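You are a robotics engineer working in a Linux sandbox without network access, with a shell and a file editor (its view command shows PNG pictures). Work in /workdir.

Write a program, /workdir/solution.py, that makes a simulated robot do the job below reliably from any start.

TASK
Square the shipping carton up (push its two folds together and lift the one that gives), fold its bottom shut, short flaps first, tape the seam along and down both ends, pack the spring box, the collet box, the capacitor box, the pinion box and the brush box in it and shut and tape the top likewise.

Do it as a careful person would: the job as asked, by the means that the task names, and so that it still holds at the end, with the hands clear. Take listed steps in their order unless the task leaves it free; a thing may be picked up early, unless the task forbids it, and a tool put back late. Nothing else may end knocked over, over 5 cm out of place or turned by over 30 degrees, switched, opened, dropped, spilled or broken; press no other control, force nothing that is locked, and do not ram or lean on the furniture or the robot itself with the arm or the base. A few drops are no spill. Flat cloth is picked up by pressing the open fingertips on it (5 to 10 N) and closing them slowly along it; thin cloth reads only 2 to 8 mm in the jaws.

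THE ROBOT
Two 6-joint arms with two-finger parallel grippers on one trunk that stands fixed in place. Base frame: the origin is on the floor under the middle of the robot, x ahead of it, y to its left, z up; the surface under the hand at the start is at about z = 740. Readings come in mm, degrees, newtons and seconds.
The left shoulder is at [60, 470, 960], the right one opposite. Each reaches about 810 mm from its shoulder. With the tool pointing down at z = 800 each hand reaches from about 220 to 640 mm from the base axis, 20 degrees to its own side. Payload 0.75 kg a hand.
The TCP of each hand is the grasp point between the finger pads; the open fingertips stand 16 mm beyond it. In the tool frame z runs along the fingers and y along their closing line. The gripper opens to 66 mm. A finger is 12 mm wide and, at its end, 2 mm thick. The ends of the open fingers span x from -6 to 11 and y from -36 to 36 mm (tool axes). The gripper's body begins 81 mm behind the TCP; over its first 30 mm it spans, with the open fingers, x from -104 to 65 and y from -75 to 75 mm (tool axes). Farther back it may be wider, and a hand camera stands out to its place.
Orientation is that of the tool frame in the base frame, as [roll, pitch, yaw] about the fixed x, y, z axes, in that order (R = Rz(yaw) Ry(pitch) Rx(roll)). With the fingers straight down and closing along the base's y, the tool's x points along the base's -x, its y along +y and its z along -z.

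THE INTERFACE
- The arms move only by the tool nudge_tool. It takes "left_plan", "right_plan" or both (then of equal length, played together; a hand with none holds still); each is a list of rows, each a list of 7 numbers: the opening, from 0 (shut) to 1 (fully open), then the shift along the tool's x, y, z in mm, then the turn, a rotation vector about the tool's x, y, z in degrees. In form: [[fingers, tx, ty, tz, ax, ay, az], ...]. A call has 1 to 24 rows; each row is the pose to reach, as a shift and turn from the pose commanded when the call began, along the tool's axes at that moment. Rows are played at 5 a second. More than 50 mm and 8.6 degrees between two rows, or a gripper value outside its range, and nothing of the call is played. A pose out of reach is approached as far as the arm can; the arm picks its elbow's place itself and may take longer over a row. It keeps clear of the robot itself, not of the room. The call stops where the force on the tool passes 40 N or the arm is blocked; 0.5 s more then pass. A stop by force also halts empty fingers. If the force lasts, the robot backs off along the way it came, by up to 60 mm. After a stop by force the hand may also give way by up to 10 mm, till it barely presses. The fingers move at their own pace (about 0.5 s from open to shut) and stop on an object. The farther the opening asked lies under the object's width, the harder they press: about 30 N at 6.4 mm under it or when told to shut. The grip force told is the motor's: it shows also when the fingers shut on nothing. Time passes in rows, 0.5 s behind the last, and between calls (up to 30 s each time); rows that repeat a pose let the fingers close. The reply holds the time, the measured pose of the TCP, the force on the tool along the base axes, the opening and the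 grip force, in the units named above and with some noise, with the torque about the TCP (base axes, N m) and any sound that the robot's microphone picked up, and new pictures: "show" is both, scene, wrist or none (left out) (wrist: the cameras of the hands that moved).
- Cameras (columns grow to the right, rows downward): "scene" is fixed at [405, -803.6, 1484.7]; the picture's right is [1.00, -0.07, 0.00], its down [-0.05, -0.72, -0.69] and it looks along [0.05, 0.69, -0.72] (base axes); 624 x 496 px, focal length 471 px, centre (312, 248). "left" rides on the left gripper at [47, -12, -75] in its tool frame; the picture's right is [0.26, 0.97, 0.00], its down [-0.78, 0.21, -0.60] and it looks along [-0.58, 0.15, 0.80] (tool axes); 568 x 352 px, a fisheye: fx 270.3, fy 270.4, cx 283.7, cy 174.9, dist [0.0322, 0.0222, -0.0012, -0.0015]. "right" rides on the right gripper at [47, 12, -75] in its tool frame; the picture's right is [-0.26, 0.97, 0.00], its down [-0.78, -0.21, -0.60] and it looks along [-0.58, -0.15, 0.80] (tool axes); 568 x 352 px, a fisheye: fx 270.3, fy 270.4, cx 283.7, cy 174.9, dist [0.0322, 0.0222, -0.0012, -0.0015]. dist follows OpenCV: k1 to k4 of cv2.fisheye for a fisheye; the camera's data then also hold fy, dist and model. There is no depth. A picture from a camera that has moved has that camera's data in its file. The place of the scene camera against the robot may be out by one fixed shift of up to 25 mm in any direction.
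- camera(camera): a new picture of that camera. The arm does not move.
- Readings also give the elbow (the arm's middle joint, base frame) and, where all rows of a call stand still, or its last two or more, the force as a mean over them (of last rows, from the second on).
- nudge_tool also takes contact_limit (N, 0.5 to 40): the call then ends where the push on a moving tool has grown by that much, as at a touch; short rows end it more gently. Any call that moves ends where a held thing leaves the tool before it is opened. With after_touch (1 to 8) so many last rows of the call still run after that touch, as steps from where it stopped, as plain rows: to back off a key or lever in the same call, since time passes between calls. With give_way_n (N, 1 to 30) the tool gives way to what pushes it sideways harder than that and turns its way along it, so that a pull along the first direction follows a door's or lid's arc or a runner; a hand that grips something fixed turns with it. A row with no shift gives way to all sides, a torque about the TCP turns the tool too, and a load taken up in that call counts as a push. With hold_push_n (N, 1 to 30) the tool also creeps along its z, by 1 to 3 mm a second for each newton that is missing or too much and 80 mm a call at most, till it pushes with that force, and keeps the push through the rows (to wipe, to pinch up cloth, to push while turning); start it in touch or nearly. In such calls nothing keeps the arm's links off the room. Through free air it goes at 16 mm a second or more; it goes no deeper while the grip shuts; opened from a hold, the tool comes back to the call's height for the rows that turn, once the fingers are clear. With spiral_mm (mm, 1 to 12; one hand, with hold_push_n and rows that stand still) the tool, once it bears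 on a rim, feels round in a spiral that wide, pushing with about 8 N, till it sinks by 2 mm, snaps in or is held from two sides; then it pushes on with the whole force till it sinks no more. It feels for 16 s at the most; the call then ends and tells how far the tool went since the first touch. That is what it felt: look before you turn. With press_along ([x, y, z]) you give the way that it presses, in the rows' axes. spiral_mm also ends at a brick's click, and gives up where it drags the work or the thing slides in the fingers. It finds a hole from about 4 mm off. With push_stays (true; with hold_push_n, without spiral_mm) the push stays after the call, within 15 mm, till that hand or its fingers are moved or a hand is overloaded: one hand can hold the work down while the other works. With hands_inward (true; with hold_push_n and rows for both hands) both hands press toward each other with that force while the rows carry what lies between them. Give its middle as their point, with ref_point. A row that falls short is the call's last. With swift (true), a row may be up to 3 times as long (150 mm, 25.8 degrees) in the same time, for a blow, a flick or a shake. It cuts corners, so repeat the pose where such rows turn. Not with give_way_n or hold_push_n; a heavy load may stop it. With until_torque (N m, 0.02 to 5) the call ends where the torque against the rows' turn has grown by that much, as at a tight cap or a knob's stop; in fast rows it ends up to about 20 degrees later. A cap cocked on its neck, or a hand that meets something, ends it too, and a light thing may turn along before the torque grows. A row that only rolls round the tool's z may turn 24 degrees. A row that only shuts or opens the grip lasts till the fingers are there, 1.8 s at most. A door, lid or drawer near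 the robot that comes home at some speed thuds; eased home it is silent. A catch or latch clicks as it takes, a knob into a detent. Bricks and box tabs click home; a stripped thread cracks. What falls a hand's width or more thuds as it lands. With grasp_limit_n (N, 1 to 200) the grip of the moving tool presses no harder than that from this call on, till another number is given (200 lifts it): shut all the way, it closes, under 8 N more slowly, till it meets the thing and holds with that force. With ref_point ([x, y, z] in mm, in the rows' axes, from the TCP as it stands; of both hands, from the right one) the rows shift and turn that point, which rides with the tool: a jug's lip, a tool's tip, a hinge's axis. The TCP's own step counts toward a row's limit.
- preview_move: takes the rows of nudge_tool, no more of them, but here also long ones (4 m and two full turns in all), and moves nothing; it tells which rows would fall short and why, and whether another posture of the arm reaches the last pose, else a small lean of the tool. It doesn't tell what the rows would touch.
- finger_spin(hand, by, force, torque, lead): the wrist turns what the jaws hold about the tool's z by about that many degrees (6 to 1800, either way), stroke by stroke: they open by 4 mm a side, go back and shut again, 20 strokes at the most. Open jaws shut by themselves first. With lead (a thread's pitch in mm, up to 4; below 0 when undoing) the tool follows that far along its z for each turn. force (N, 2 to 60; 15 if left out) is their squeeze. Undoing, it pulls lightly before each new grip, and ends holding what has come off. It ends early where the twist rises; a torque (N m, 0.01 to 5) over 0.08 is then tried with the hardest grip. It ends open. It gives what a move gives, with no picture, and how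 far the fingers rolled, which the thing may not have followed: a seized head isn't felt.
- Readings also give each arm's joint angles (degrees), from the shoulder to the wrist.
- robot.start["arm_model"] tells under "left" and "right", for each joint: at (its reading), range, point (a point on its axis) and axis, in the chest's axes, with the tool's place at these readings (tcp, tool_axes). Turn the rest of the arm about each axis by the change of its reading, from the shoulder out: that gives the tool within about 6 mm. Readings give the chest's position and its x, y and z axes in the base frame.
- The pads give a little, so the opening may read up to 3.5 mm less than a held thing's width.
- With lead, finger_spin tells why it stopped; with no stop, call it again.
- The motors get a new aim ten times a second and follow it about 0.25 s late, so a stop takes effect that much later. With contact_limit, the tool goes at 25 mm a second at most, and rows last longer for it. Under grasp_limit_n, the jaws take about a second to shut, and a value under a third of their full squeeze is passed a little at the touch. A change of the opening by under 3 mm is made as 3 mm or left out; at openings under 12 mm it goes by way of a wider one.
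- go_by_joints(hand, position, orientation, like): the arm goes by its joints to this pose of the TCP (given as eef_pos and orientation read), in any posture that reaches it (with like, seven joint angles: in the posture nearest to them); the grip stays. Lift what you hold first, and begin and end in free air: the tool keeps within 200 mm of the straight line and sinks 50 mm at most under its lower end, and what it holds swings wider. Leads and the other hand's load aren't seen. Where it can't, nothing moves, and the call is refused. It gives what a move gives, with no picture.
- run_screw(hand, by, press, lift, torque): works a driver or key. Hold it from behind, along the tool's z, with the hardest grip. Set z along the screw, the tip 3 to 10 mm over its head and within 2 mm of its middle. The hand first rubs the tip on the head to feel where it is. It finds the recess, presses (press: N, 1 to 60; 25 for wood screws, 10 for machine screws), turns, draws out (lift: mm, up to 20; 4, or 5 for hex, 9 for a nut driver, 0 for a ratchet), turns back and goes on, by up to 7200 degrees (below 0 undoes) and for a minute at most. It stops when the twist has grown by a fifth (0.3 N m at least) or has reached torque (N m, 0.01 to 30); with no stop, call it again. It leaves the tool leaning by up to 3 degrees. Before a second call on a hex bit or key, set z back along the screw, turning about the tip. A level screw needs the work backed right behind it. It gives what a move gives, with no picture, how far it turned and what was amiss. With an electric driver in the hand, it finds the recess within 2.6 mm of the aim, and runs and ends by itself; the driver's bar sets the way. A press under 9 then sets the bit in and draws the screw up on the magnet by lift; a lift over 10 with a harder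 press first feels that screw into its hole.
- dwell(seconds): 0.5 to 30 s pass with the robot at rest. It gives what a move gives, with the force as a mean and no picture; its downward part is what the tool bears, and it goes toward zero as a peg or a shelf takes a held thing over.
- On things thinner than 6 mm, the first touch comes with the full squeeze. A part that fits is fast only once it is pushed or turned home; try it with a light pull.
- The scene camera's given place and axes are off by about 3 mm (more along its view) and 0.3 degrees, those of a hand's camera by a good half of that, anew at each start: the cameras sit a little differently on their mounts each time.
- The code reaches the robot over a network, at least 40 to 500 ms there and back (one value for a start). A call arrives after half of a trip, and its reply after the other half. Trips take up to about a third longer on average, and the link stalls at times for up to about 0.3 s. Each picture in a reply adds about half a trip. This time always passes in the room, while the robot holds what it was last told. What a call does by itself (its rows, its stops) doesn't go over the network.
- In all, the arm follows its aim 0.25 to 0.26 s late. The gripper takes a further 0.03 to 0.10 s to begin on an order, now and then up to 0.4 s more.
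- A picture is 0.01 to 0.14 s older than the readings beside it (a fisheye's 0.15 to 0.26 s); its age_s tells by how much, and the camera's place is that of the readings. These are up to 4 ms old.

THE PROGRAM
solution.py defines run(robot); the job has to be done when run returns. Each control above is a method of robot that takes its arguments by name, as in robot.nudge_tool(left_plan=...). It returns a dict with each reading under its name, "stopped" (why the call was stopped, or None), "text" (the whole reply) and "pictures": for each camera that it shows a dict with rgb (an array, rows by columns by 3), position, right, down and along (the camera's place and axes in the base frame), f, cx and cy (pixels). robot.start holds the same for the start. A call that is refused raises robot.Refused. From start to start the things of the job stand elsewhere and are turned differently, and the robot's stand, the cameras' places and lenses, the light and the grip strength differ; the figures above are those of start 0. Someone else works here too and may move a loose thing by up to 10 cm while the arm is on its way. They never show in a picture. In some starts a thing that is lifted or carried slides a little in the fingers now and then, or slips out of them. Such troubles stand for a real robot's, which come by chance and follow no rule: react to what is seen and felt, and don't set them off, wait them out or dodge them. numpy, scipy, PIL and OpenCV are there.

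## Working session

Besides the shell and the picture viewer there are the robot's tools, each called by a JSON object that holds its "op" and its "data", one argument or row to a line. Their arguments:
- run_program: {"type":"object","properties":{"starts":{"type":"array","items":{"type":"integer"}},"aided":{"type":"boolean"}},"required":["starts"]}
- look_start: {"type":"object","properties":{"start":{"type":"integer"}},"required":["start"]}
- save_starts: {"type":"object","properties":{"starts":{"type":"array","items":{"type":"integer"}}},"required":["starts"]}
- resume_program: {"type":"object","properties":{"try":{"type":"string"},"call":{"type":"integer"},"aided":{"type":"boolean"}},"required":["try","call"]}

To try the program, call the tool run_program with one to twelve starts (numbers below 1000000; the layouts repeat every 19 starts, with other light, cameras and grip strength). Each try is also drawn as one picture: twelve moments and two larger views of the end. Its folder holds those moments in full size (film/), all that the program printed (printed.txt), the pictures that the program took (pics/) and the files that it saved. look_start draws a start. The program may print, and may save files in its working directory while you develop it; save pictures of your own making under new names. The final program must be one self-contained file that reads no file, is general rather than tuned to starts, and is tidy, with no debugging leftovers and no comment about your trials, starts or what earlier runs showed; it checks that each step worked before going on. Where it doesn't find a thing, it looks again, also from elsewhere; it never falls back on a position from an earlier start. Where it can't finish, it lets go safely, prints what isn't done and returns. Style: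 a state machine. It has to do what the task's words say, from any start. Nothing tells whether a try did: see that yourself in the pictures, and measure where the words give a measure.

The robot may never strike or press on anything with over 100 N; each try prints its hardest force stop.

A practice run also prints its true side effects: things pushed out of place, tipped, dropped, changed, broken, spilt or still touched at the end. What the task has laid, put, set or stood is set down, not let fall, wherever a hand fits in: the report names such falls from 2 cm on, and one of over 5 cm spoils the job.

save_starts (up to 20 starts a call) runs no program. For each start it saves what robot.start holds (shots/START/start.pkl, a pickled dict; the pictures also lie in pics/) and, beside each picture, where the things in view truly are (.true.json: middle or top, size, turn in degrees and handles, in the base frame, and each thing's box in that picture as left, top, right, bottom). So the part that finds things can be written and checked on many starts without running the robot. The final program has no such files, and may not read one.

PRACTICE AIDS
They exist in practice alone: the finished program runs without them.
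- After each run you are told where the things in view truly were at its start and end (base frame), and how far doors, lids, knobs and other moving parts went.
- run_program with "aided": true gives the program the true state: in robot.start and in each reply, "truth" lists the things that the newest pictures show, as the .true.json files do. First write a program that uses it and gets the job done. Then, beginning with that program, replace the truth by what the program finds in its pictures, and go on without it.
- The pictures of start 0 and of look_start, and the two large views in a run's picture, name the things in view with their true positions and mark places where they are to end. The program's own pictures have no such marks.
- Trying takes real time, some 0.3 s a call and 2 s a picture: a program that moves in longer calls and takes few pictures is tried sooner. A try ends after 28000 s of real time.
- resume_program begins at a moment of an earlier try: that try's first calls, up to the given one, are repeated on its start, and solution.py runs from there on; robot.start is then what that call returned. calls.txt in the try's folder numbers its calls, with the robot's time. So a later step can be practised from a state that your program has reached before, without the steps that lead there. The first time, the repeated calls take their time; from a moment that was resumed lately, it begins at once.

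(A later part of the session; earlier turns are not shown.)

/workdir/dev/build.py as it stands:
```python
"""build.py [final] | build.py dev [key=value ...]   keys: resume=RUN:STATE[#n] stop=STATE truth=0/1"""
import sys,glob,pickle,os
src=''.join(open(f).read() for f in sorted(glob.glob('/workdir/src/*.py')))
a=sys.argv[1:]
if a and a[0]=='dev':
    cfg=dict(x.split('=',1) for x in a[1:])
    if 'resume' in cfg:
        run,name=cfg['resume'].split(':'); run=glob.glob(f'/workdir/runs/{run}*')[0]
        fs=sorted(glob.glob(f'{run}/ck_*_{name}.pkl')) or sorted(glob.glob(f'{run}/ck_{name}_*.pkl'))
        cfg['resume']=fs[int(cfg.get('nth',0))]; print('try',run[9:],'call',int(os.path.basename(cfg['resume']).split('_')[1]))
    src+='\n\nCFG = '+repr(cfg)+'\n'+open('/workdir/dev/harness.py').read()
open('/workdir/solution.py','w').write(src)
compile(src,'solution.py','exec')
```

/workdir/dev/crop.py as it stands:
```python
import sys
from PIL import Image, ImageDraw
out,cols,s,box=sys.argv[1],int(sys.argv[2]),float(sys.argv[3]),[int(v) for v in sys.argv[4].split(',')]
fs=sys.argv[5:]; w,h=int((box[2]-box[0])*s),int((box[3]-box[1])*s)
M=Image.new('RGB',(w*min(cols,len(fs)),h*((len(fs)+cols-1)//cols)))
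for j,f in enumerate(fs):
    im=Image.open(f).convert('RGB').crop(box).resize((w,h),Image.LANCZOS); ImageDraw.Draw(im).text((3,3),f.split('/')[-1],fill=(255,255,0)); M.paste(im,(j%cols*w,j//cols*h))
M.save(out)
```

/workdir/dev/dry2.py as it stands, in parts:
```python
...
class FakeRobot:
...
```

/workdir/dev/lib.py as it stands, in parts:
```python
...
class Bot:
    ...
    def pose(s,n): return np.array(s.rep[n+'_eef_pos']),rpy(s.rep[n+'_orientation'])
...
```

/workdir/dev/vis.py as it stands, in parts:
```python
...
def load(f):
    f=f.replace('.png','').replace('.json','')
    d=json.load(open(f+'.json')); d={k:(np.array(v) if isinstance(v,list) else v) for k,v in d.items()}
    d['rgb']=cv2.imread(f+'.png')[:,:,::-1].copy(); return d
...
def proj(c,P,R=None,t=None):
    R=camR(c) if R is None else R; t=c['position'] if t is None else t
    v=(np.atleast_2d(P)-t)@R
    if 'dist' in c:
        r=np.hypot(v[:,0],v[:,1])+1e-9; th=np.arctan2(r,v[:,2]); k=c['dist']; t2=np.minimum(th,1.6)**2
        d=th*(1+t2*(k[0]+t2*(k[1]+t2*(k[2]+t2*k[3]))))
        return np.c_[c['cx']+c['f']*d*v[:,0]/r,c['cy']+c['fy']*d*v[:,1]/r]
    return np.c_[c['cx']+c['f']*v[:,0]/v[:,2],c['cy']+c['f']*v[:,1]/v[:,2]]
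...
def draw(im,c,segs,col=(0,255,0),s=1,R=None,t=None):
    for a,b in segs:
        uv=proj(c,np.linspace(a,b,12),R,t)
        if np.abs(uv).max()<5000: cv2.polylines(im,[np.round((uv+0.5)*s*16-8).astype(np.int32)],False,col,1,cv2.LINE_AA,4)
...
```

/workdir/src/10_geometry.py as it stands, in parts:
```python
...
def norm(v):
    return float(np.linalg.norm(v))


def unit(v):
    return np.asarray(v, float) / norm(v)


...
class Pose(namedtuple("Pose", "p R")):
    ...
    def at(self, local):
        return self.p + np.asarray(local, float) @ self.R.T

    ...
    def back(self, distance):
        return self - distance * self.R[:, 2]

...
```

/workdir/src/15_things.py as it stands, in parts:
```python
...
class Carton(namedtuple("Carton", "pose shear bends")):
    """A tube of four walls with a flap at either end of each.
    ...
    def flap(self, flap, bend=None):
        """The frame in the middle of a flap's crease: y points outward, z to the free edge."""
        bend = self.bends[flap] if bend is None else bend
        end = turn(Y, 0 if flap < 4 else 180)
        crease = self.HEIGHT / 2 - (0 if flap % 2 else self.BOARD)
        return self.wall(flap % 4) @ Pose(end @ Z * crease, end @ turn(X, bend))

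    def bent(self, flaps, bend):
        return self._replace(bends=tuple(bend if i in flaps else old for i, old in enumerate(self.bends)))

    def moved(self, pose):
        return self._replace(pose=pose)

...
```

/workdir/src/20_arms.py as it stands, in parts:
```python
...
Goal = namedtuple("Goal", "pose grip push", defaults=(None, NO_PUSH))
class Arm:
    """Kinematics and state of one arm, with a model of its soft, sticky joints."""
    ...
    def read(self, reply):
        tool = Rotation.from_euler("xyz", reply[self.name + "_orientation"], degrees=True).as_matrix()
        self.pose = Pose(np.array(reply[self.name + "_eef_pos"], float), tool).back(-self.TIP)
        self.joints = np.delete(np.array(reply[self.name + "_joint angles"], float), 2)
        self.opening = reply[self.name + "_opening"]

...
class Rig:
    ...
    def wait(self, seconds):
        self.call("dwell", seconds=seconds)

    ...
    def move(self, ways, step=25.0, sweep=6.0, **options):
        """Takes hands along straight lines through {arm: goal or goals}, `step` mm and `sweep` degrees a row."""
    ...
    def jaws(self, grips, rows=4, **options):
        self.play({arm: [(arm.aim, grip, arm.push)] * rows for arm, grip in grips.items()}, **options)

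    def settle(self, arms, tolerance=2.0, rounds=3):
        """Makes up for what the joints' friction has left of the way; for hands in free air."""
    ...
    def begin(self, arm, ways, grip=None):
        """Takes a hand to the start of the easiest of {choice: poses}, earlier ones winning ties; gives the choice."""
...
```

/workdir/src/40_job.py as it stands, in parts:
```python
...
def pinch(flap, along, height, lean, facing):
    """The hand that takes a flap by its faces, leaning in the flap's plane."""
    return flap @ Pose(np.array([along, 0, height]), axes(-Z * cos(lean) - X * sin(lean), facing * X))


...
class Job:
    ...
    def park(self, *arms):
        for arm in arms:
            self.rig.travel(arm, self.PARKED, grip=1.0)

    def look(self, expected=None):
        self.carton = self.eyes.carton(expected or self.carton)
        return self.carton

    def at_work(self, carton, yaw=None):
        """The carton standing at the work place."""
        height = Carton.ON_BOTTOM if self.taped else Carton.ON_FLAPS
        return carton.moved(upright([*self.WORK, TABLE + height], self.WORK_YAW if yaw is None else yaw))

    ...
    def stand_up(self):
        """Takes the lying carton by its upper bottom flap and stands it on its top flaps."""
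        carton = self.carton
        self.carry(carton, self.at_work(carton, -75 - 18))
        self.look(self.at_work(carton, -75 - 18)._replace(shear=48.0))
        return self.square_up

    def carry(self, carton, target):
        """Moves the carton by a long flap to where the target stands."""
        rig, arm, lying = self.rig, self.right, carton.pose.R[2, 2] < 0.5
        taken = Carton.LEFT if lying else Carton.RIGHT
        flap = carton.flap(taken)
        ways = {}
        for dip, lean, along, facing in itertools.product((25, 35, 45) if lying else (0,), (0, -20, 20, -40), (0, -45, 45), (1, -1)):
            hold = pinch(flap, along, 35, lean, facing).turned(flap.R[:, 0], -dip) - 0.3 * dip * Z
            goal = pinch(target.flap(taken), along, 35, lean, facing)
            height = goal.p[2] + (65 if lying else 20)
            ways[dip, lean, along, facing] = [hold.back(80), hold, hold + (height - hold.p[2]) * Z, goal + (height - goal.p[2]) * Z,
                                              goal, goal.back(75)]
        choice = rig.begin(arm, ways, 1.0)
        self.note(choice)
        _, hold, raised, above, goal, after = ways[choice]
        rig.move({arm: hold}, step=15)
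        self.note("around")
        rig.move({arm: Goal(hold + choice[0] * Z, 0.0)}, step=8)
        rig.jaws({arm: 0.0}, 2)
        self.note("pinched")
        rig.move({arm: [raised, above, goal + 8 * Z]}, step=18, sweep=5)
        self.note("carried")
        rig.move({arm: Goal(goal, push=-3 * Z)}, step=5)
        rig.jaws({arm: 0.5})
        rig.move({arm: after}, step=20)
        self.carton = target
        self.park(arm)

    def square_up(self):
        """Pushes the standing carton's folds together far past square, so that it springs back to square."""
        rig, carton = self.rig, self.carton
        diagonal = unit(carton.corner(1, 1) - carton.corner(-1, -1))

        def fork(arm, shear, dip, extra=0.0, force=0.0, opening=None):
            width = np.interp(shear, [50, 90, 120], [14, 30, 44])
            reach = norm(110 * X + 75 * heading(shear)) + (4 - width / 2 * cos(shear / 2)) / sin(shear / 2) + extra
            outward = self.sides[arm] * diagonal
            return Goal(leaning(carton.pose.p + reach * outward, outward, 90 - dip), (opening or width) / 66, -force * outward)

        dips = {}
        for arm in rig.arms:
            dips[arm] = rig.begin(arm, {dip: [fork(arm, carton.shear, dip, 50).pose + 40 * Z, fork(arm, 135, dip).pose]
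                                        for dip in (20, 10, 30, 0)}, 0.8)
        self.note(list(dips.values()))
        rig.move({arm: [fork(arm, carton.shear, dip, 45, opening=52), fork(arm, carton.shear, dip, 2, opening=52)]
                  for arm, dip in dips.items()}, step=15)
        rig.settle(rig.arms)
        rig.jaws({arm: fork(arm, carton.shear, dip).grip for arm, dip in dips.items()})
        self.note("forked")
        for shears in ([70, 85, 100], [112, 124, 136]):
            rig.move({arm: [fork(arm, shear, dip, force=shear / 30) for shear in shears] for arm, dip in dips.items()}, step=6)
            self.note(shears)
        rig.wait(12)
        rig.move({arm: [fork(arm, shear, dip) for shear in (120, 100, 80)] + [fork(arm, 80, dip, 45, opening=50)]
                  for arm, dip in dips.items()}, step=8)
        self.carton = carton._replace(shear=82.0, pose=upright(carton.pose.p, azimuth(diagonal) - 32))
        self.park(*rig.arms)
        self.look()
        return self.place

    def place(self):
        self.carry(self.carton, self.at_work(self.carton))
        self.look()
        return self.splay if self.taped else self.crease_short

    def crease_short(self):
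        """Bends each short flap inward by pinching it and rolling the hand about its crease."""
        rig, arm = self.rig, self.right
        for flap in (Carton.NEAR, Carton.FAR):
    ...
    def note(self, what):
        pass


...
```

{"op": "run_program", "data": {
  "starts": [18],
  "aided": true
}}

```text
start 18: the program ran to its end; ended at 250 s after 77 calls; force stops 0; side effects: none; picture: runs/065_start18/film.png
truly, at the start (base frame, mm): shipping carton middle [463.0, -45.0, 742.0], turned -90.0 degrees; spring box middle [440.0, 269.0, 753.0], turned -82.0 degrees; shipping carton inside top [421.0, -45.0, 818.0], turned -90.0 degrees; collet box middle [370.0, 283.0, 755.0], turned -106.0 degrees; capacitor box middle [462.0, 148.0, 756.0], turned -169.0 degrees; pinion box middle [515.0, 281.0, 758.0], turned -7.0 degrees; brush box middle [593.0, 277.0, 752.0], turned 98.0 degrees; shipping carton front bottom flap middle [377.0, -44.0, 742.0], turned to 0.0 degrees (shut 90.0, open 0.0); shipping carton back bottom flap middle [376.0, -194.0, 751.0], turned to 0.0 degrees (shut 90.0, open 0.0); shipping carton left bottom flap middle [381.0, -9.0, 748.0], turned to 0.0 degrees (shut 90.0, open 0.0); shipping carton right bottom flap middle [380.0, -229.0, 744.0], turned to -0.0 degrees (shut 90.0, open 0.0); shipping carton left wall middle [463.0, -10.0, 748.0], turned to 2.0 degrees (shut 90.0, open 0.0); shipping carton back wall middle [462.0, -195.0, 751.0], turned to 178.0 degrees (shut 90.0, open 0.0); shipping carton right wall middle [462.0, -230.0, 744.0], turned to 2.0 degrees (shut 90.0, open 0.0); shipping carton front top flap middle [550.0, -45.0, 742.0], turned to 0.0 degrees (shut 90.0, open 0.0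); shipping carton left top flap middle [546.0, -10.0, 748.0], turned to 0.0 degrees (shut 90.0, open 0.0)
truly, at the end (base frame, mm): shipping carton middle [375.0, -124.0, 864.0], turned -46.0 degrees; spring box middle [440.0, 269.0, 753.0], turned -82.0 degrees; shipping carton inside top [430.0, -71.0, 906.0], turned -46.0 degrees; collet box middle [370.0, 283.0, 755.0], turned -106.0 degrees; capacitor box middle [470.0, 166.0, 756.0], turned -168.0 degrees; pinion box middle [515.0, 281.0, 758.0], turned -7.0 degrees; brush box middle [593.0, 277.0, 752.0], turned 98.0 degrees; shipping carton front bottom flap middle [375.0, -125.0, 950.0], turned to -0.6 degrees (shut 90.0, open 0.0); shipping carton left bottom flap middle [369.0, -74.0, 946.0], turned to 0.0 degrees (shut 90.0, open 0.0); shipping carton back bottom flap middle [515.0, -184.0, 950.0], turned to -2.1 degrees (shut 90.0, open 0.0); shipping carton right bottom flap middle [520.0, -236.0, 946.0], turned to -0.9 degrees (shut 90.0, open 0.0); shipping carton left wall middle [369.0, -74.0, 864.0], turned to 21.2 degrees (shut 90.0, open 0.0); shipping carton back wall middle [514.0, -185.0, 864.0], turned to 158.8 degrees (shut 90.0, open 0.0); shipping carton right wall middle [520.0, -235.0, 864.0], turned to 21.2 degrees (shut 90.0, open 0.0); shipping carton front top flap middle [375.0, -124.0, 778.0], turned to 0.9 degrees (shut 90.0, open 0.0); shipping carton right top flap middle [520.0, -236.0, 782.0], turned to -0.2 degrees (shut 90.0, open 0.0)
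truly, parts that move: shipping carton front bottom flap turns from 90 (shut) to 0 (open) degrees: 0 at the start, -0.9 to 0.3 on the way, -0.6 at the end; shipping carton back bottom flap turns from 90 (shut) to 0 (open) degrees: 0 at the start, -13.1 to 0 on the way, -2.1 at the end; shipping carton left bottom flap turns from 90 (shut) to 0 (open) degrees: 0 at the start, 0 to 0 on the way, 0 at the end; shipping carton right bottom flap turns from 90 (shut) to 0 (open) degrees: -0 at the start, -1.1 to -0 on the way, -0.9 at the end; shipping carton left wall turns from 90 (shut) to 0 (open) degrees: 2 at the start, 2 to 80.6 on the way, 21.2 at the end; shipping carton back wall turns from 90 (shut) to 0 (open) degrees: 178 at the start, 99.4 to 178 on the way, 158.8 at the end; shipping carton right wall turns from 90 (shut) to 0 (open) degrees: 2 at the start, 2 to 80.6 on the way, 21.2 at the end; shipping carton front top flap turns from 90 (shut) to 0 (open) degrees: 0 at the start, 0 to 1.3 on the way, 0.9 at the end
== #0 t=0 survey 
== #12 t=29 open_up C[ 463 -120  746] y-90 t0 w2 b-0/0/0/0
#21 pushed l[ 2 -1  1]o0 r[-2  4  0]o10 C[ 463 -107  757] y-91 t3 w2 b-0/0/0/0
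#22 45 l[11 12 -1]o0 r[  8 -17  -1]o12 C[471 -89 792] y-91 t14 w2 b-0/0/0/0
#23 88 l[10 13 -2]o2 r[ 5 -2 11]o14 C[471 -35 818] y-91 t0 w80 b-0/0/0/0
== #32 t=103 stand_up C[467 -97 769] y-91 t0 w20 b-0/0/0/0
#33 (45, 0, 0, 1) r[1 1 2]o66 C[467 -97 769] y-91 t0 w20 b-0/0/0/0
#34 around r[0 2 2]o66 C[467 -97 769] y-91 t0 w20 b-0/0/0/0
#36 pinched r[ 2 -1  2]o6 C[466 -98 789] y-93 t21 w2 b-1/-13/0/0
#38 carried r[ 1 -1  4]o2 C[ 432 -161  874] y-94 t2 w32 b-1/-2/0/0
== #45 t=142 square_up C[ 434 -158  864] y-94 t0 w30 b-1/-2/0/0
#51 [20, 20] l[ 1 -2  3]o53 r[1 0 4]o52 C[ 434 -158  864] y-94 t0 w30 b-1/-2/0/0
#54 forked l[ 0 -1  1]o14 r[1 0 0]o14 C[ 435 -158  864] y-92 t0 w30 b-1/-2/0/0
#55 [70, 85, 100] l[-4 -3  2]o35 r[-1  4  1]o35 C[ 433 -158  864] y-86 t0 w21 b-1/-2/0/0
#56 [112, 124, 136] l[22 18  4]o46 r[ 20 -36   1]o46 C[ 457 -170  864] y-90 t1 w26 b-1/-2/0/-0
== #64 t=215 place C[ 448 -179  864] y-87 t0 w18 b-1/-2/0/-1
#65 (0, 0, -45, 1) r[-1 -1  5]o66 C[ 448 -179  864] y-87 t0 w18 b-1/-2/0/-1
#66 around r[ 1 -1  5]o66 C[ 448 -179  864] y-87 t0 w18 b-1/-2/0/-1
#68 pinched r[ 1 -1  4]o2 C[ 452 -178  864] y-87 t0 w21 b-1/-2/0/-0
#69 carried r[ 1 -1 -1]o2 C[ 445 -156  867] y-46 t1 w21 b-1/-2/0/-0
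== #77 t=250 crease_short C[ 444 -155  864] y-46 t0 w21 b-1/-2/0/-1
```

View /workdir/runs/065_start18/film.png

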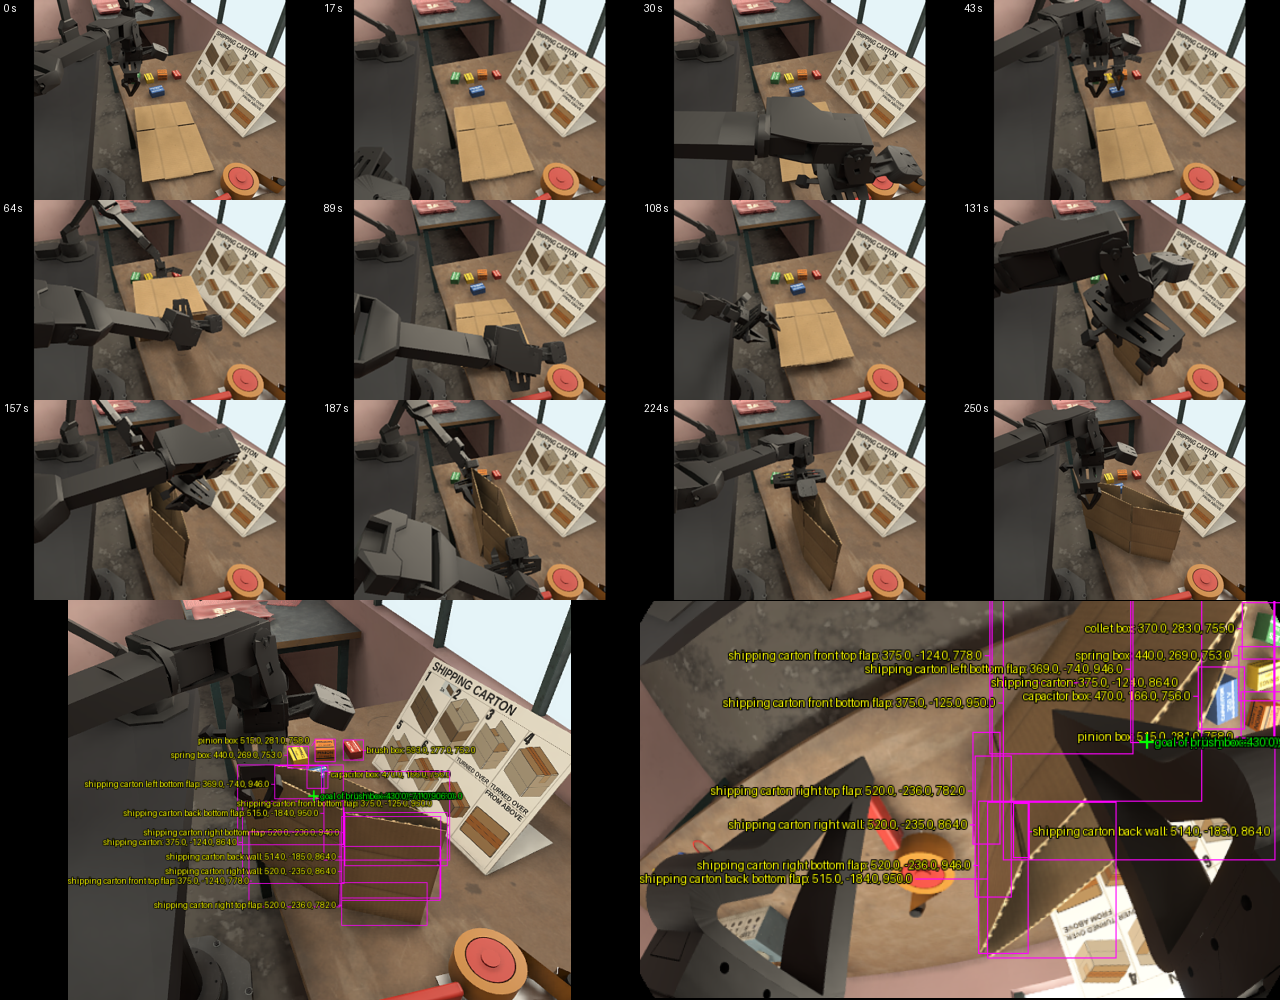

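```bash
cd /workdir && python - <<'E'
s=open('src/40_job.py').read()
a=s.index("    def square_up(self):"); b=s.index("    def place(self):")
s=s[:a]+'''    def square_up(self):
        """Shears the standing carton by its long flaps far past square, so that it springs back to square."""
        rig, carton = self.rig, self.carton
        flaps = {self.left: Carton.RIGHT, self.right: Carton.LEFT}
        leans = {self.left: (42, 48, 36, 54), self.right: (10, 0, 20)}
        there = self.at_work(carton).bent(range(4), 0.0)
        lifted = there.moved(there.pose + 10 * Z)
        stages = [carton, carton.moved(carton.pose + 10 * Z)] + [lifted._replace(shear=shear) for shear in (60, 90, 115, 138)]

        def hand(arm, stage, lean, facing):
            return pinch(stage.flap(flaps[arm]), 72, 42, lean, facing)

        choices = {arm: rig.begin(arm, {c: [hand(arm, carton, *c) + 70 * Z] + [hand(arm, stage, *c) for stage in stages]
                                        for c in itertools.product(leans[arm], (1, -1))}, 0.7) for arm in flaps}

        def goals(stages, force=0.0):
            inward = [unit(hand(self.right, stage, 0, 1).p - hand(self.left, stage, 0, 1).p) for stage in stages]
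            return {arm: [Goal(hand(arm, stage, *choice), push=-force * self.sides[arm] * way) for stage, way in zip(stages, inward)]
                    for arm, choice in choices.items()}

        self.note(list(choices.values()))
        rig.move(goals(stages[:1]), step=15)
        rig.settle(rig.arms)
        rig.jaws({arm: 0.0 for arm in flaps}, 5)
        self.note("pinched")
        rig.move(goals(stages[1:4], 2), step=10)
        self.note("90")
        rig.move(goals(stages[4:], 4), step=10)
        self.note("138")
        rig.wait(14)
        self.note("held")
        self.carton = there._replace(shear=86.0)
        rig.move(goals([lifted._replace(shear=112.0), lifted._replace(shear=86.0), self.carton]), step=14)
        self.note("down")
        rig.jaws({arm: 0.6 for arm in flaps})
        rig.move({arm: arm.target + 75 * Z for arm in flaps}, step=15)
        self.park(*rig.arms)
        self.look()
        return self.crease_short

'''+s[b:]
s=s.replace("""        self.carry(carton, self.at_work(carton, -75 - 18))
        self.look(self.at_work(carton, -75 - 18)._replace(shear=48.0))
""","""        self.carry(carton, self.at_work(carton, -58))
        self.look(self.at_work(carton, -58)._replace(shear=35.0))
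""")
s=s.replace("(0, -20, 20, -40), (0, -45, 45), (1, -1)):","(0, -20, 20, -40),\n                                                          (-55,) if lying else (0, -45, 45), (1, -1)):")
open('src/40_job.py','w').write(s)
E
cd dev && python dry2.py 18 | head -4; cd .. && python dev/build.py dev resume=065:stand_up stop=fold_short
```

```text
survey         []
open_up       llim=21 []
stand_up      rbench=18 rlim=17 rq5=29 [(35, 20, -55, 1)]
square_up     arms=14 llean=2 llim=12 lq5=20 rlean=8 rlim=18 [[(48, 1), (0, 1)]]
try runs/065_start18 call 32
```

{"op": "resume_program", "data": {
  "try": "runs/065_start18",
  "call": 32,
  "aided": true
}}

```text
start 18: the program crashed; ended at 196 s after 26 calls; force stops 1, the hardest at 40 N; side effects: sp carton left bottom is still touched; sp carton back bottom is still touched; picture: runs/066_start18/film.png
truly, at the start (base frame, mm): shipping carton middle [463.0, -45.0, 742.0], turned -90.0 degrees; spring box middle [440.0, 269.0, 753.0], turned -82.0 degrees; shipping carton inside top [421.0, -45.0, 818.0], turned -90.0 degrees; collet box middle [370.0, 283.0, 755.0], turned -106.0 degrees; capacitor box middle [462.0, 148.0, 756.0], turned -169.0 degrees; pinion box middle [515.0, 281.0, 758.0], turned -7.0 degrees; brush box middle [593.0, 277.0, 752.0], turned 98.0 degrees; shipping carton front bottom flap middle [377.0, -44.0, 742.0], turned to 0.0 degrees (shut 90.0, open 0.0); shipping carton back bottom flap middle [376.0, -194.0, 751.0], turned to 0.0 degrees (shut 90.0, open 0.0); shipping carton left bottom flap middle [381.0, -9.0, 748.0], turned to 0.0 degrees (shut 90.0, open 0.0); shipping carton right bottom flap middle [380.0, -229.0, 744.0], turned to -0.0 degrees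 (shut 90.0, open 0.0); shipping carton left wall middle [463.0, -10.0, 748.0], turned to 2.0 degrees (shut 90.0, open 0.0); shipping carton back wall middle [462.0, -195.0, 751.0], turned to 178.0 degrees (shut 90.0, open 0.0); shipping carton right wall middle [462.0, -230.0, 744.0], turned to 2.0 degrees (shut 90.0, open 0.0); shipping carton front top flap middle [550.0, -45.0, 742.0], turned to 0.0 degrees (shut 90.0, open 0.0); shipping carton left top flap middle [546.0, -10.0, 748.0], turned to 0.0 degrees (shut 90.0, open 0.0)
truly, at the end (base frame, mm): shipping carton middle [398.0, -197.0, 865.0], turned -42.0 degrees; spring box middle [440.0, 269.0, 753.0], turned -82.0 degrees; shipping carton inside top [449.0, -140.0, 909.0], turned -42.0 degrees; collet box middle [370.0, 283.0, 755.0], turned -106.0 degrees; capacitor box middle [470.0, 166.0, 756.0], turned -168.0 degrees; pinion box middle [515.0, 281.0, 758.0], turned -7.0 degrees; brush box middle [593.0, 277.0, 752.0], turned 98.0 degrees; shipping carton back bottom flap middle [501.0, -82.0, 954.0], turned to -2.3 degrees (shut 90.0, open 0.0); shipping carton front bottom flap middle [396.0, -197.0, 952.0], turned to -1.2 degrees (shut 90.0, open 0.0); shipping carton right bottom flap middle [532.0, -215.0, 951.0], turned to -1.5 degrees (shut 90.0, open 0.0); shipping carton left bottom flap middle [365.0, -65.0, 946.0], turned to -0.3 degrees (shut 90.0, open 0.0); shipping carton back wall middle [502.0, -83.0, 868.0], turned to 90.5 degrees (shut 90.0, open 0.0); shipping carton right wall middle [534.0, -215.0, 869.0], turned to 89.5 degrees (shut 90.0, open 0.0); shipping carton left wall middle [367.0, -66.0, 864.0], turned to 89.5 degrees (shut 90.0, open 0.0); shipping carton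 right top flap middle [536.0, -216.0, 787.0], turned to -1.3 degrees (shut 90.0, open 0.0); shipping carton back top flap middle [503.0, -85.0, 781.0], turned to 2.2 degrees (shut 90.0, open 0.0)
truly, parts that move: shipping carton front bottom flap turns from 90 (shut) to 0 (open) degrees: 0 at the start, -3.3 to 2.7 on the way, -1.2 at the end; shipping carton back bottom flap turns from 90 (shut) to 0 (open) degrees: 0 at the start, -21.3 to 4 on the way, -2.3 at the end; shipping carton left bottom flap turns from 90 (shut) to 0 (open) degrees: 0 at the start, -0.9 to 2.9 on the way, -0.3 at the end; shipping carton right bottom flap turns from 90 (shut) to 0 (open) degrees: -0 at the start, -7.5 to 5.8 on the way, -1.5 at the end; shipping carton left wall turns from 90 (shut) to 0 (open) degrees: 2 at the start, 2 to 127.8 on the way, 89.5 at the end; shipping carton back wall turns from 90 (shut) to 0 (open) degrees: 178 at the start, 52.2 to 178 on the way, 90.5 at the end; shipping carton right wall turns from 90 (shut) to 0 (open) degrees: 2 at the start, 2 to 127.8 on the way, 89.5 at the end; shipping carton front top flap turns from 90 (shut) to 0 (open) degrees: 0 at the start, 0 to 18.6 on the way, 12.8 at the end
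== #32 t=103 stand_up C[467 -97 769] y-91 t0 w20 b-0/0/0/0
#33 (45, 0, -55, 1) r[1 1 3]o66 C[467 -97 769] y-91 t0 w20 b-0/0/0/0
#34 around r[0 1 4]o66 C[467 -97 769] y-91 t0 w20 b-0/0/0/0
#36 pinched r[ 1 -1  0]o3 C[461 -98 783] y-93 t19 w2 b0/-21/0/0
#38 carried r[ 1 -1  2]o2 C[ 439 -165  868] y-58 t7 w30 b0/-8/0/0
== #45 t=144 square_up C[ 446 -162  864] y-58 t0 w23 b0/-8/0/0
#48 [(48, 1), (0, 1)] l[0 0 5]o46 r[1 0 2]o47 C[ 446 -162  864] y-58 t0 w23 b0/-8/0/0
#53 pinched l[16  1 29]o3 r[-1  2 28]o16 C[ 453 -157  864] y-57 t0 w18 b6/-5/2/-1
#54 90 l[-3 -3 15]o3 r[ 13 -15  16]o4 C[ 443 -170  862] y-46 t1 w77 b0/-9/1/-0
#55 138 l[-9 -5 16]o3 r[ 7 -6 16]o3 C[ 441 -163  862] y-47 t1 w126 b0/3/0/3
#56 held l[-5 -4 17]o3 r[ 5 -6 15]o3 C[ 442 -163  863] y-48 t1 w128 b0/4/-0/3
#57 down l[18  3 28]o2 r[-15  30  23]o3 C[ 444 -141  862] y-45 t0 w96 b0/4/-1/-3
!! STOP 58 stopped in row 1 (left hand): the force on the tool passed its limit at 40 N (the readings are from after the stop); the commanded pose is now the measured one
Traceback (most recent call last):
  File "solution.py", line 1051, in run
    state = state()
  File "solution.py", line 691, in square_up
    rig.jaws({arm: 0.6 for arm in flaps})
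    ~~~~~~~~^^^^^^^^^^^^^^^^^^^^^^^^^^^^^
  File "solution.py", line 425, in jaws
    self.play({arm: [(arm.aim, grip, arm.push)] * rows for arm, grip in grips.items()}, **options)
    ~~~~~~~~~^^^^^^^^^^^^^^^^^^^^^^^^^^^^^^^^^^^^^^^^^^^^^^^^^^^^^^^^^^^^^^^^^^^^^^^^^^^^^^^^^^^^^
  File "solution.py", line 393, in play
    raise Blocked(reply["stopped"] or "the arms would meet")
<run_path>.Blocked: stopped in row 1 (left hand): the force on the tool passed its limit at 40 N (the readings are from after the stop); the commanded pose is now the measured one
```

View /workdir/runs/066_start18/film.png

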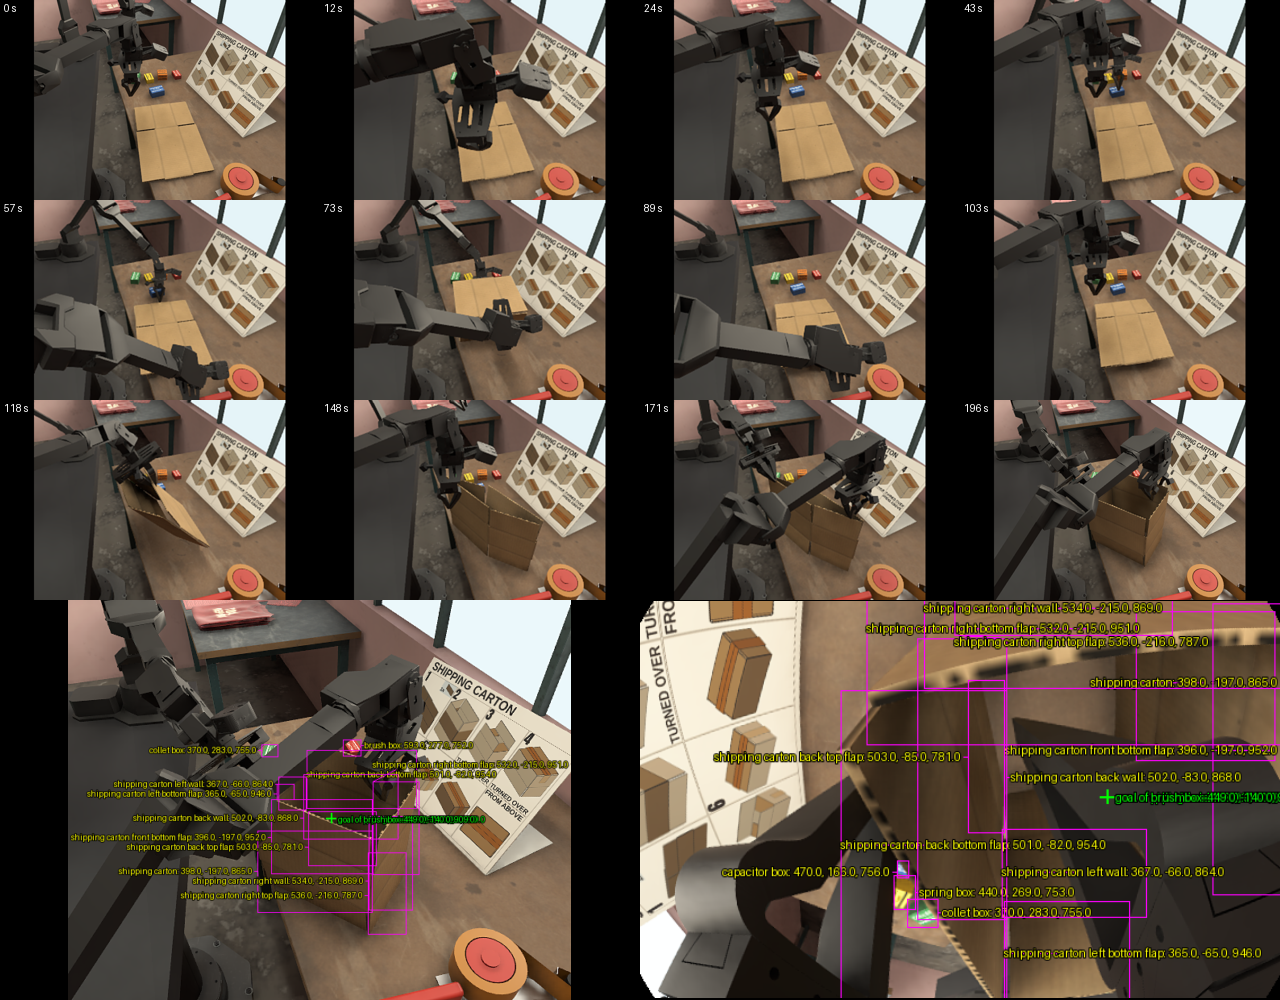

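```bash
cd /workdir && python - <<'E'
s=open('src/40_job.py').read()
s=s.replace("flaps = {self.left: Carton.RIGHT, self.right: Carton.LEFT}\n        leans = {self.left: (42, 48, 36, 54), self.right: (10, 0, 20)}",
"flaps = {self.left: Carton.LEFT, self.right: Carton.RIGHT}\n        leans = {self.left: (45, 50, 40, 55), self.right: (25, 18, 10)}")
s=s.replace("return pinch(stage.flap(flaps[arm]), 72, 42, lean, facing)","return pinch(stage.flap(flaps[arm]), -78, 42, -lean, facing)")
s=s.replace("for c in itertools.product(leans[arm], (1, -1))}, 0.7) for arm in flaps}","for c in itertools.product(leans[arm], (1, -1))}, 0.55) for arm in flaps}")
s=s.replace("""            inward = [unit(""","""            apart = [unit(""").replace("push=-force * self.sides[arm] * way) for stage, way in zip(stages, inward)]","push=force * self.sides[arm] * way) for stage, way in zip(stages, apart)]")
s=s.replace("""        rig.move({arm: Goal(hold + choice[0] * Z, 0.0)}, step=8)
        rig.jaws({arm: 0.0}, 2)
        self.note("pinched")
        rig.move({arm: [raised, above, goal + 8 * Z]}, step=18, sweep=5)
""","""        rig.move({arm: Goal(hold + 2.2 * choice[0] * Z, 0.0)}, step=18)
        rig.jaws({arm: 0.0}, 2)
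        self.note("pinched")
        rig.move({arm: [raised, above, goal + 8 * Z]}, step=18, sweep=5)
""")
open('src/40_job.py','w').write(s)
E
cd dev && python dry2.py 18 | head -4; cd .. && python dev/build.py dev resume=065:stand_up stop=fold_short
```

```text
survey         []
open_up       llim=21 []
stand_up      rbench=18 rlim=17 rq5=29 [(35, 20, -55, 1)]
square_up     llim=21 lq5=22 rlim=24 [[(50, -1), (18, 1)]]
try runs/065_start18 call 32
```

{"op": "resume_program", "data": {
  "try": "runs/065_start18",
  "call": 32,
  "aided": true
}}

```text
start 18: the program ran to its end; ended at 287 s after 54 calls; force stops 0; side effects: none; picture: runs/067_start18/film.png
truly, at the start (base frame, mm): shipping carton middle [463.0, -45.0, 742.0], turned -90.0 degrees; spring box middle [440.0, 269.0, 753.0], turned -82.0 degrees; shipping carton inside top [421.0, -45.0, 818.0], turned -90.0 degrees; collet box middle [370.0, 283.0, 755.0], turned -106.0 degrees; capacitor box middle [462.0, 148.0, 756.0], turned -169.0 degrees; pinion box middle [515.0, 281.0, 758.0], turned -7.0 degrees; brush box middle [593.0, 277.0, 752.0], turned 98.0 degrees; shipping carton front bottom flap middle [377.0, -44.0, 742.0], turned to 0.0 degrees (shut 90.0, open 0.0); shipping carton back bottom flap middle [376.0, -194.0, 751.0], turned to 0.0 degrees (shut 90.0, open 0.0); shipping carton left bottom flap middle [381.0, -9.0, 748.0], turned to 0.0 degrees (shut 90.0, open 0.0); shipping carton right bottom flap middle [380.0, -229.0, 744.0], turned to -0.0 degrees (shut 90.0, open 0.0); shipping carton left wall middle [463.0, -10.0, 748.0], turned to 2.0 degrees (shut 90.0, open 0.0); shipping carton back wall middle [462.0, -195.0, 751.0], turned to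 178.0 degrees (shut 90.0, open 0.0); shipping carton right wall middle [462.0, -230.0, 744.0], turned to 2.0 degrees (shut 90.0, open 0.0); shipping carton front top flap middle [550.0, -45.0, 742.0], turned to 0.0 degrees (shut 90.0, open 0.0); shipping carton left top flap middle [546.0, -10.0, 748.0], turned to 0.0 degrees (shut 90.0, open 0.0)
truly, at the end (base frame, mm): shipping carton middle [439.0, -190.0, 862.0], turned -23.0 degrees; spring box middle [440.0, 269.0, 753.0], turned -82.0 degrees; shipping carton inside top [469.0, -120.0, 905.0], turned -23.0 degrees; collet box middle [370.0, 283.0, 755.0], turned -106.0 degrees; capacitor box middle [470.0, 166.0, 756.0], turned -168.0 degrees; pinion box middle [515.0, 281.0, 758.0], turned -7.0 degrees; brush box middle [593.0, 277.0, 752.0], turned 98.0 degrees; shipping carton front bottom flap middle [439.0, -190.0, 948.0], turned to 1.1 degrees (shut 90.0, open 0.0); shipping carton left bottom flap middle [382.0, -83.0, 941.0], turned to 26.5 degrees (shut 90.0, open 0.0); shipping carton left wall middle [367.0, -75.0, 863.0], turned to 89.8 degrees (shut 90.0, open 0.0); shipping carton back bottom flap middle [501.0, -47.0, 950.0], turned to -4.9 degrees (shut 90.0, open 0.0); shipping carton right bottom flap middle [558.0, -159.0, 942.0], turned to 22.6 degrees (shut 90.0, open 0.0); shipping carton back wall middle [500.0, -49.0, 864.0], turned to 90.2 degrees (shut 90.0, open 0.0); shipping carton right wall middle [572.0, -163.0, 863.0], turned to 89.8 degrees (shut 90.0, open 0.0); shipping carton front top flap middle [435.0, -198.0, 777.0], turned to -15.6 degrees (shut 90.0, open 0.0); shipping carton left top flap middle [368.0, -74.0, 781.0], turned to 1.0 degrees (shut 90.0, open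 0.0)
truly, parts that move: shipping carton front bottom flap turns from 90 (shut) to 0 (open) degrees: 0 at the start, -1.2 to 7.2 on the way, 1.1 at the end; shipping carton back bottom flap turns from 90 (shut) to 0 (open) degrees: 0 at the start, -17.5 to 1.5 on the way, -4.9 at the end; shipping carton left bottom flap turns from 90 (shut) to 0 (open) degrees: 0 at the start, -32.7 to 49 on the way, 26.5 at the end; shipping carton right bottom flap turns from 90 (shut) to 0 (open) degrees: -0 at the start, -9.5 to 41.8 on the way, 22.6 at the end; shipping carton left wall turns from 90 (shut) to 0 (open) degrees: 2 at the start, 2 to 135 on the way, 89.8 at the end; shipping carton back wall turns from 90 (shut) to 0 (open) degrees: 178 at the start, 45 to 178 on the way, 90.2 at the end; shipping carton right wall turns from 90 (shut) to 0 (open) degrees: 2 at the start, 2 to 135 on the way, 89.8 at the end; shipping carton front top flap turns from 90 (shut) to 0 (open) degrees: 0 at the start, -15.6 to 1.4 on the way, -15.6 at the end
== #32 t=103 stand_up C[467 -97 769] y-91 t0 w20 b-0/0/0/0
#33 (45, 0, -55, 1) r[1 1 3]o66 C[467 -97 769] y-91 t0 w20 b-0/0/0/0
#34 around r[-1  2  4]o66 C[467 -97 769] y-91 t0 w20 b-0/0/0/0
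#36 pinched r[ 1 -1  0]o4 C[450 -99 818] y-93 t33 w9 b-0/-5/0/0
#38 carried r[1 0 2]o3 C[ 434 -168  870] y-59 t3 w33 b-0/-1/0/0
== #45 t=142 square_up C[ 434 -169  864] y-59 t0 w29 b-0/-0/0/0
#48 [(50, -1), (18, 1)] l[-1  0  9]o36 r[-2  0  3]o36 C[ 434 -169  864] y-59 t0 w29 b-0/-0/0/0
#51 pinched l[ 0  0 -1]o6 r[-1  3 -1]o3 C[ 431 -169  864] y-61 t0 w26 b-0/-2/-8/-0
#52 90 l[ 3  3 -6]o3 r[-3  2  0]o2 C[ 449 -161  874] y-46 t2 w87 b-0/2/-33/0
#53 138 l[ 3  5 -7]o3 r[-1 -3  1]o2 C[ 451 -163  874] y-45 t4 w135 b-10/-1/-20/2
#54 held l[ 2  5 -5]o3 r[ 0 -2  1]o2 C[ 451 -161  875] y-44 t4 w135 b-9/-1/-19/2
#55 down l[-4 -6 19]o4 r[ 11 -15   8]o4 C[ 458 -173  882] y-40 t11 w84 b-2/-18/-12/7
!! 56 right hand out of reach, approached as far as the arm can: row 1 (row 1: the arm can't take that pose from this posture; short by 0.0 mm and 3.0 degrees)
== #65 t=213 crease_short C[ 471 -113  864] y-15 t0 w86 b-1/-5/-14/-1
#66 (25, 1) r[0 0 3]o46 C[ 471 -113  864] y-15 t0 w86 b-1/-5/-14/-1
#70 rolled r[-6  3  2]o4 C[ 468 -112  867] y-17 t2 w91 b-1/-5/49/2
#75 (25, 1) r[ 0 -1  6]o46 C[ 470 -120  864] y-20 t0 w89 b-1/-5/27/1
#78 rolled r[  9 -12  15]o9 C[ 487 -115  869] y-30 t8 w87 b41/-5/27/2
== #86 t=286 fold_short C[ 470 -119  863] y-23 t1 w90 b23/-5/26/1
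```

```bash
cd /workdir && python dev/crop.py view/a.png 3 1.0 0,0,624,496 $(ls runs/067_start18/film/*.png | sed -n '6,11p') ; ls runs/067_start18/film runs/067_start18/pics
```

```text
runs/067_start18/film:
00_99s.png
01_114s.png
02_121s.png
03_138s.png
04_147s.png
05_164s.png
06_181s.png
07_204s.png
08_217s.png
09_249s.png
10_265s.png
11_287s.pngls: cannot access 'runs/067_start18/pics': No such file or directory
```

View /workdir/view/a.png

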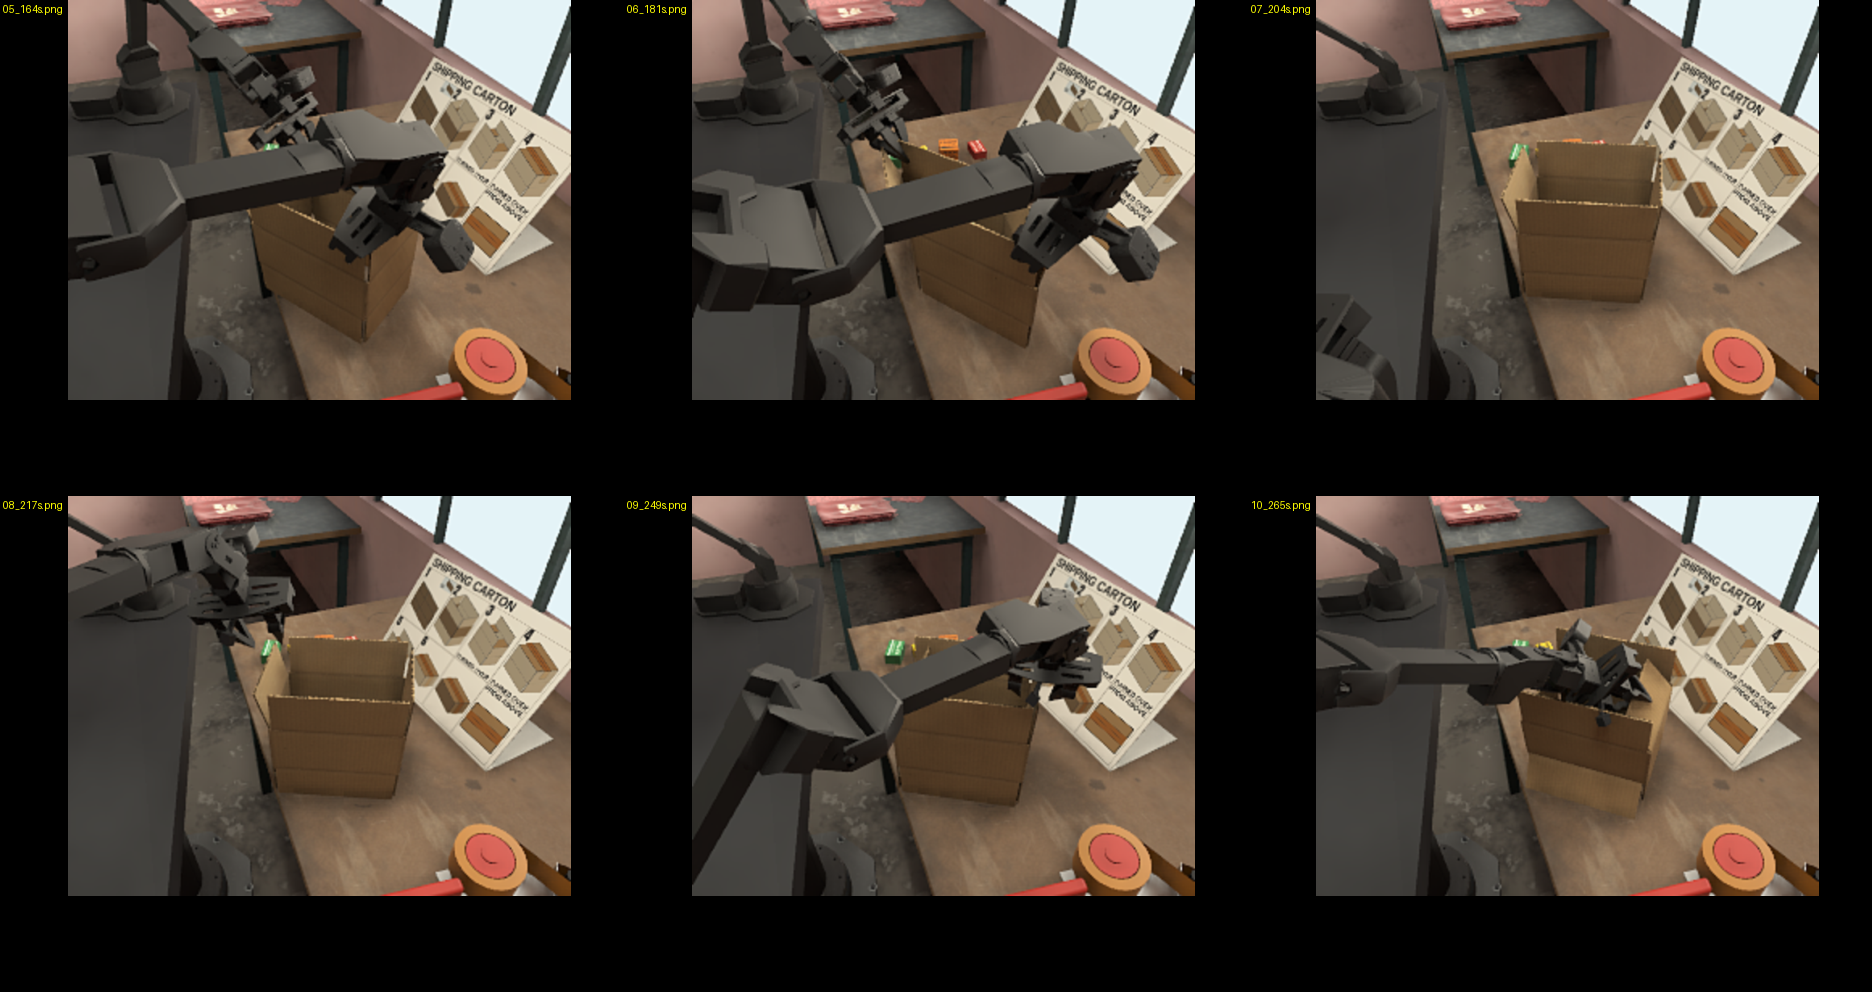

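```bash
cd /workdir && cat > dev/an9.py <<'E'
from dry2 import *
import vis
def boxes(o):
    w=42+o/2
    return [(-10,65,-w,w,-127,-97),(-104,-62,-22,22,-150,-112),(-30,30,-30,30,-216,-127),(-6,11,-o/2-3,o/2+3,-20,0)]
ims=[]
for n,side in ((18,'left'),(0,'right'),(1,'right'),(3,'right'),(4,'right'),(7,'right')):
    r=FakeRobot(n); c=vis.load(f'/workdir/shots/{n}/pics/000_scene')
    best=None
    for side in('left','right'):
        a=Arm(side,r.start); uv=vis.proj(c,a.pose.back(100).p)[0]; d=norm(a.pose.p-c['position'])
        if 60<uv[0]<c['rgb'].shape[1]-60 and 50<uv[1]<c['rgb'].shape[0]-50 and (best is None or d<best[0]): best=(d,a,uv)
    if not best: continue
    d,a,uv=best; s=4; im=cv2.resize((255*(c['rgb']/255.)**0.55).astype(np.uint8),None,fx=s,fy=s,interpolation=cv2.INTER_CUBIC)
    S=[]
    for x0,x1,y0,y1,z0,z1 in boxes(66):
        P=[a.pose.at([x,y,z]) for x in(x0,x1) for y in(y0,y1) for z in(z0,z1)]
        S+=[(P[i],P[j]) for i in range(8) for j in range(i) if bin(i^j).count('1')==1]
    vis.draw(im,c,S,(0,255,0),s)
    h=int(150*c['f']/d*s); im=np.pad(im,((h,h),(h,h),(0,0))); u,v=(uv*s).astype(int)
    ims.append(cv2.resize(im[v:v+2*h,u:u+2*h],(520,520)))
while len(ims)<6: ims.append(ims[0]*0)
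cv2.imwrite('/workdir/view/a.png',np.vstack([np.hstack(ims[:3]),np.hstack(ims[3:])])[:,:,::-1])
E
cd dev && python an9.py
```

```text
(no output)
```

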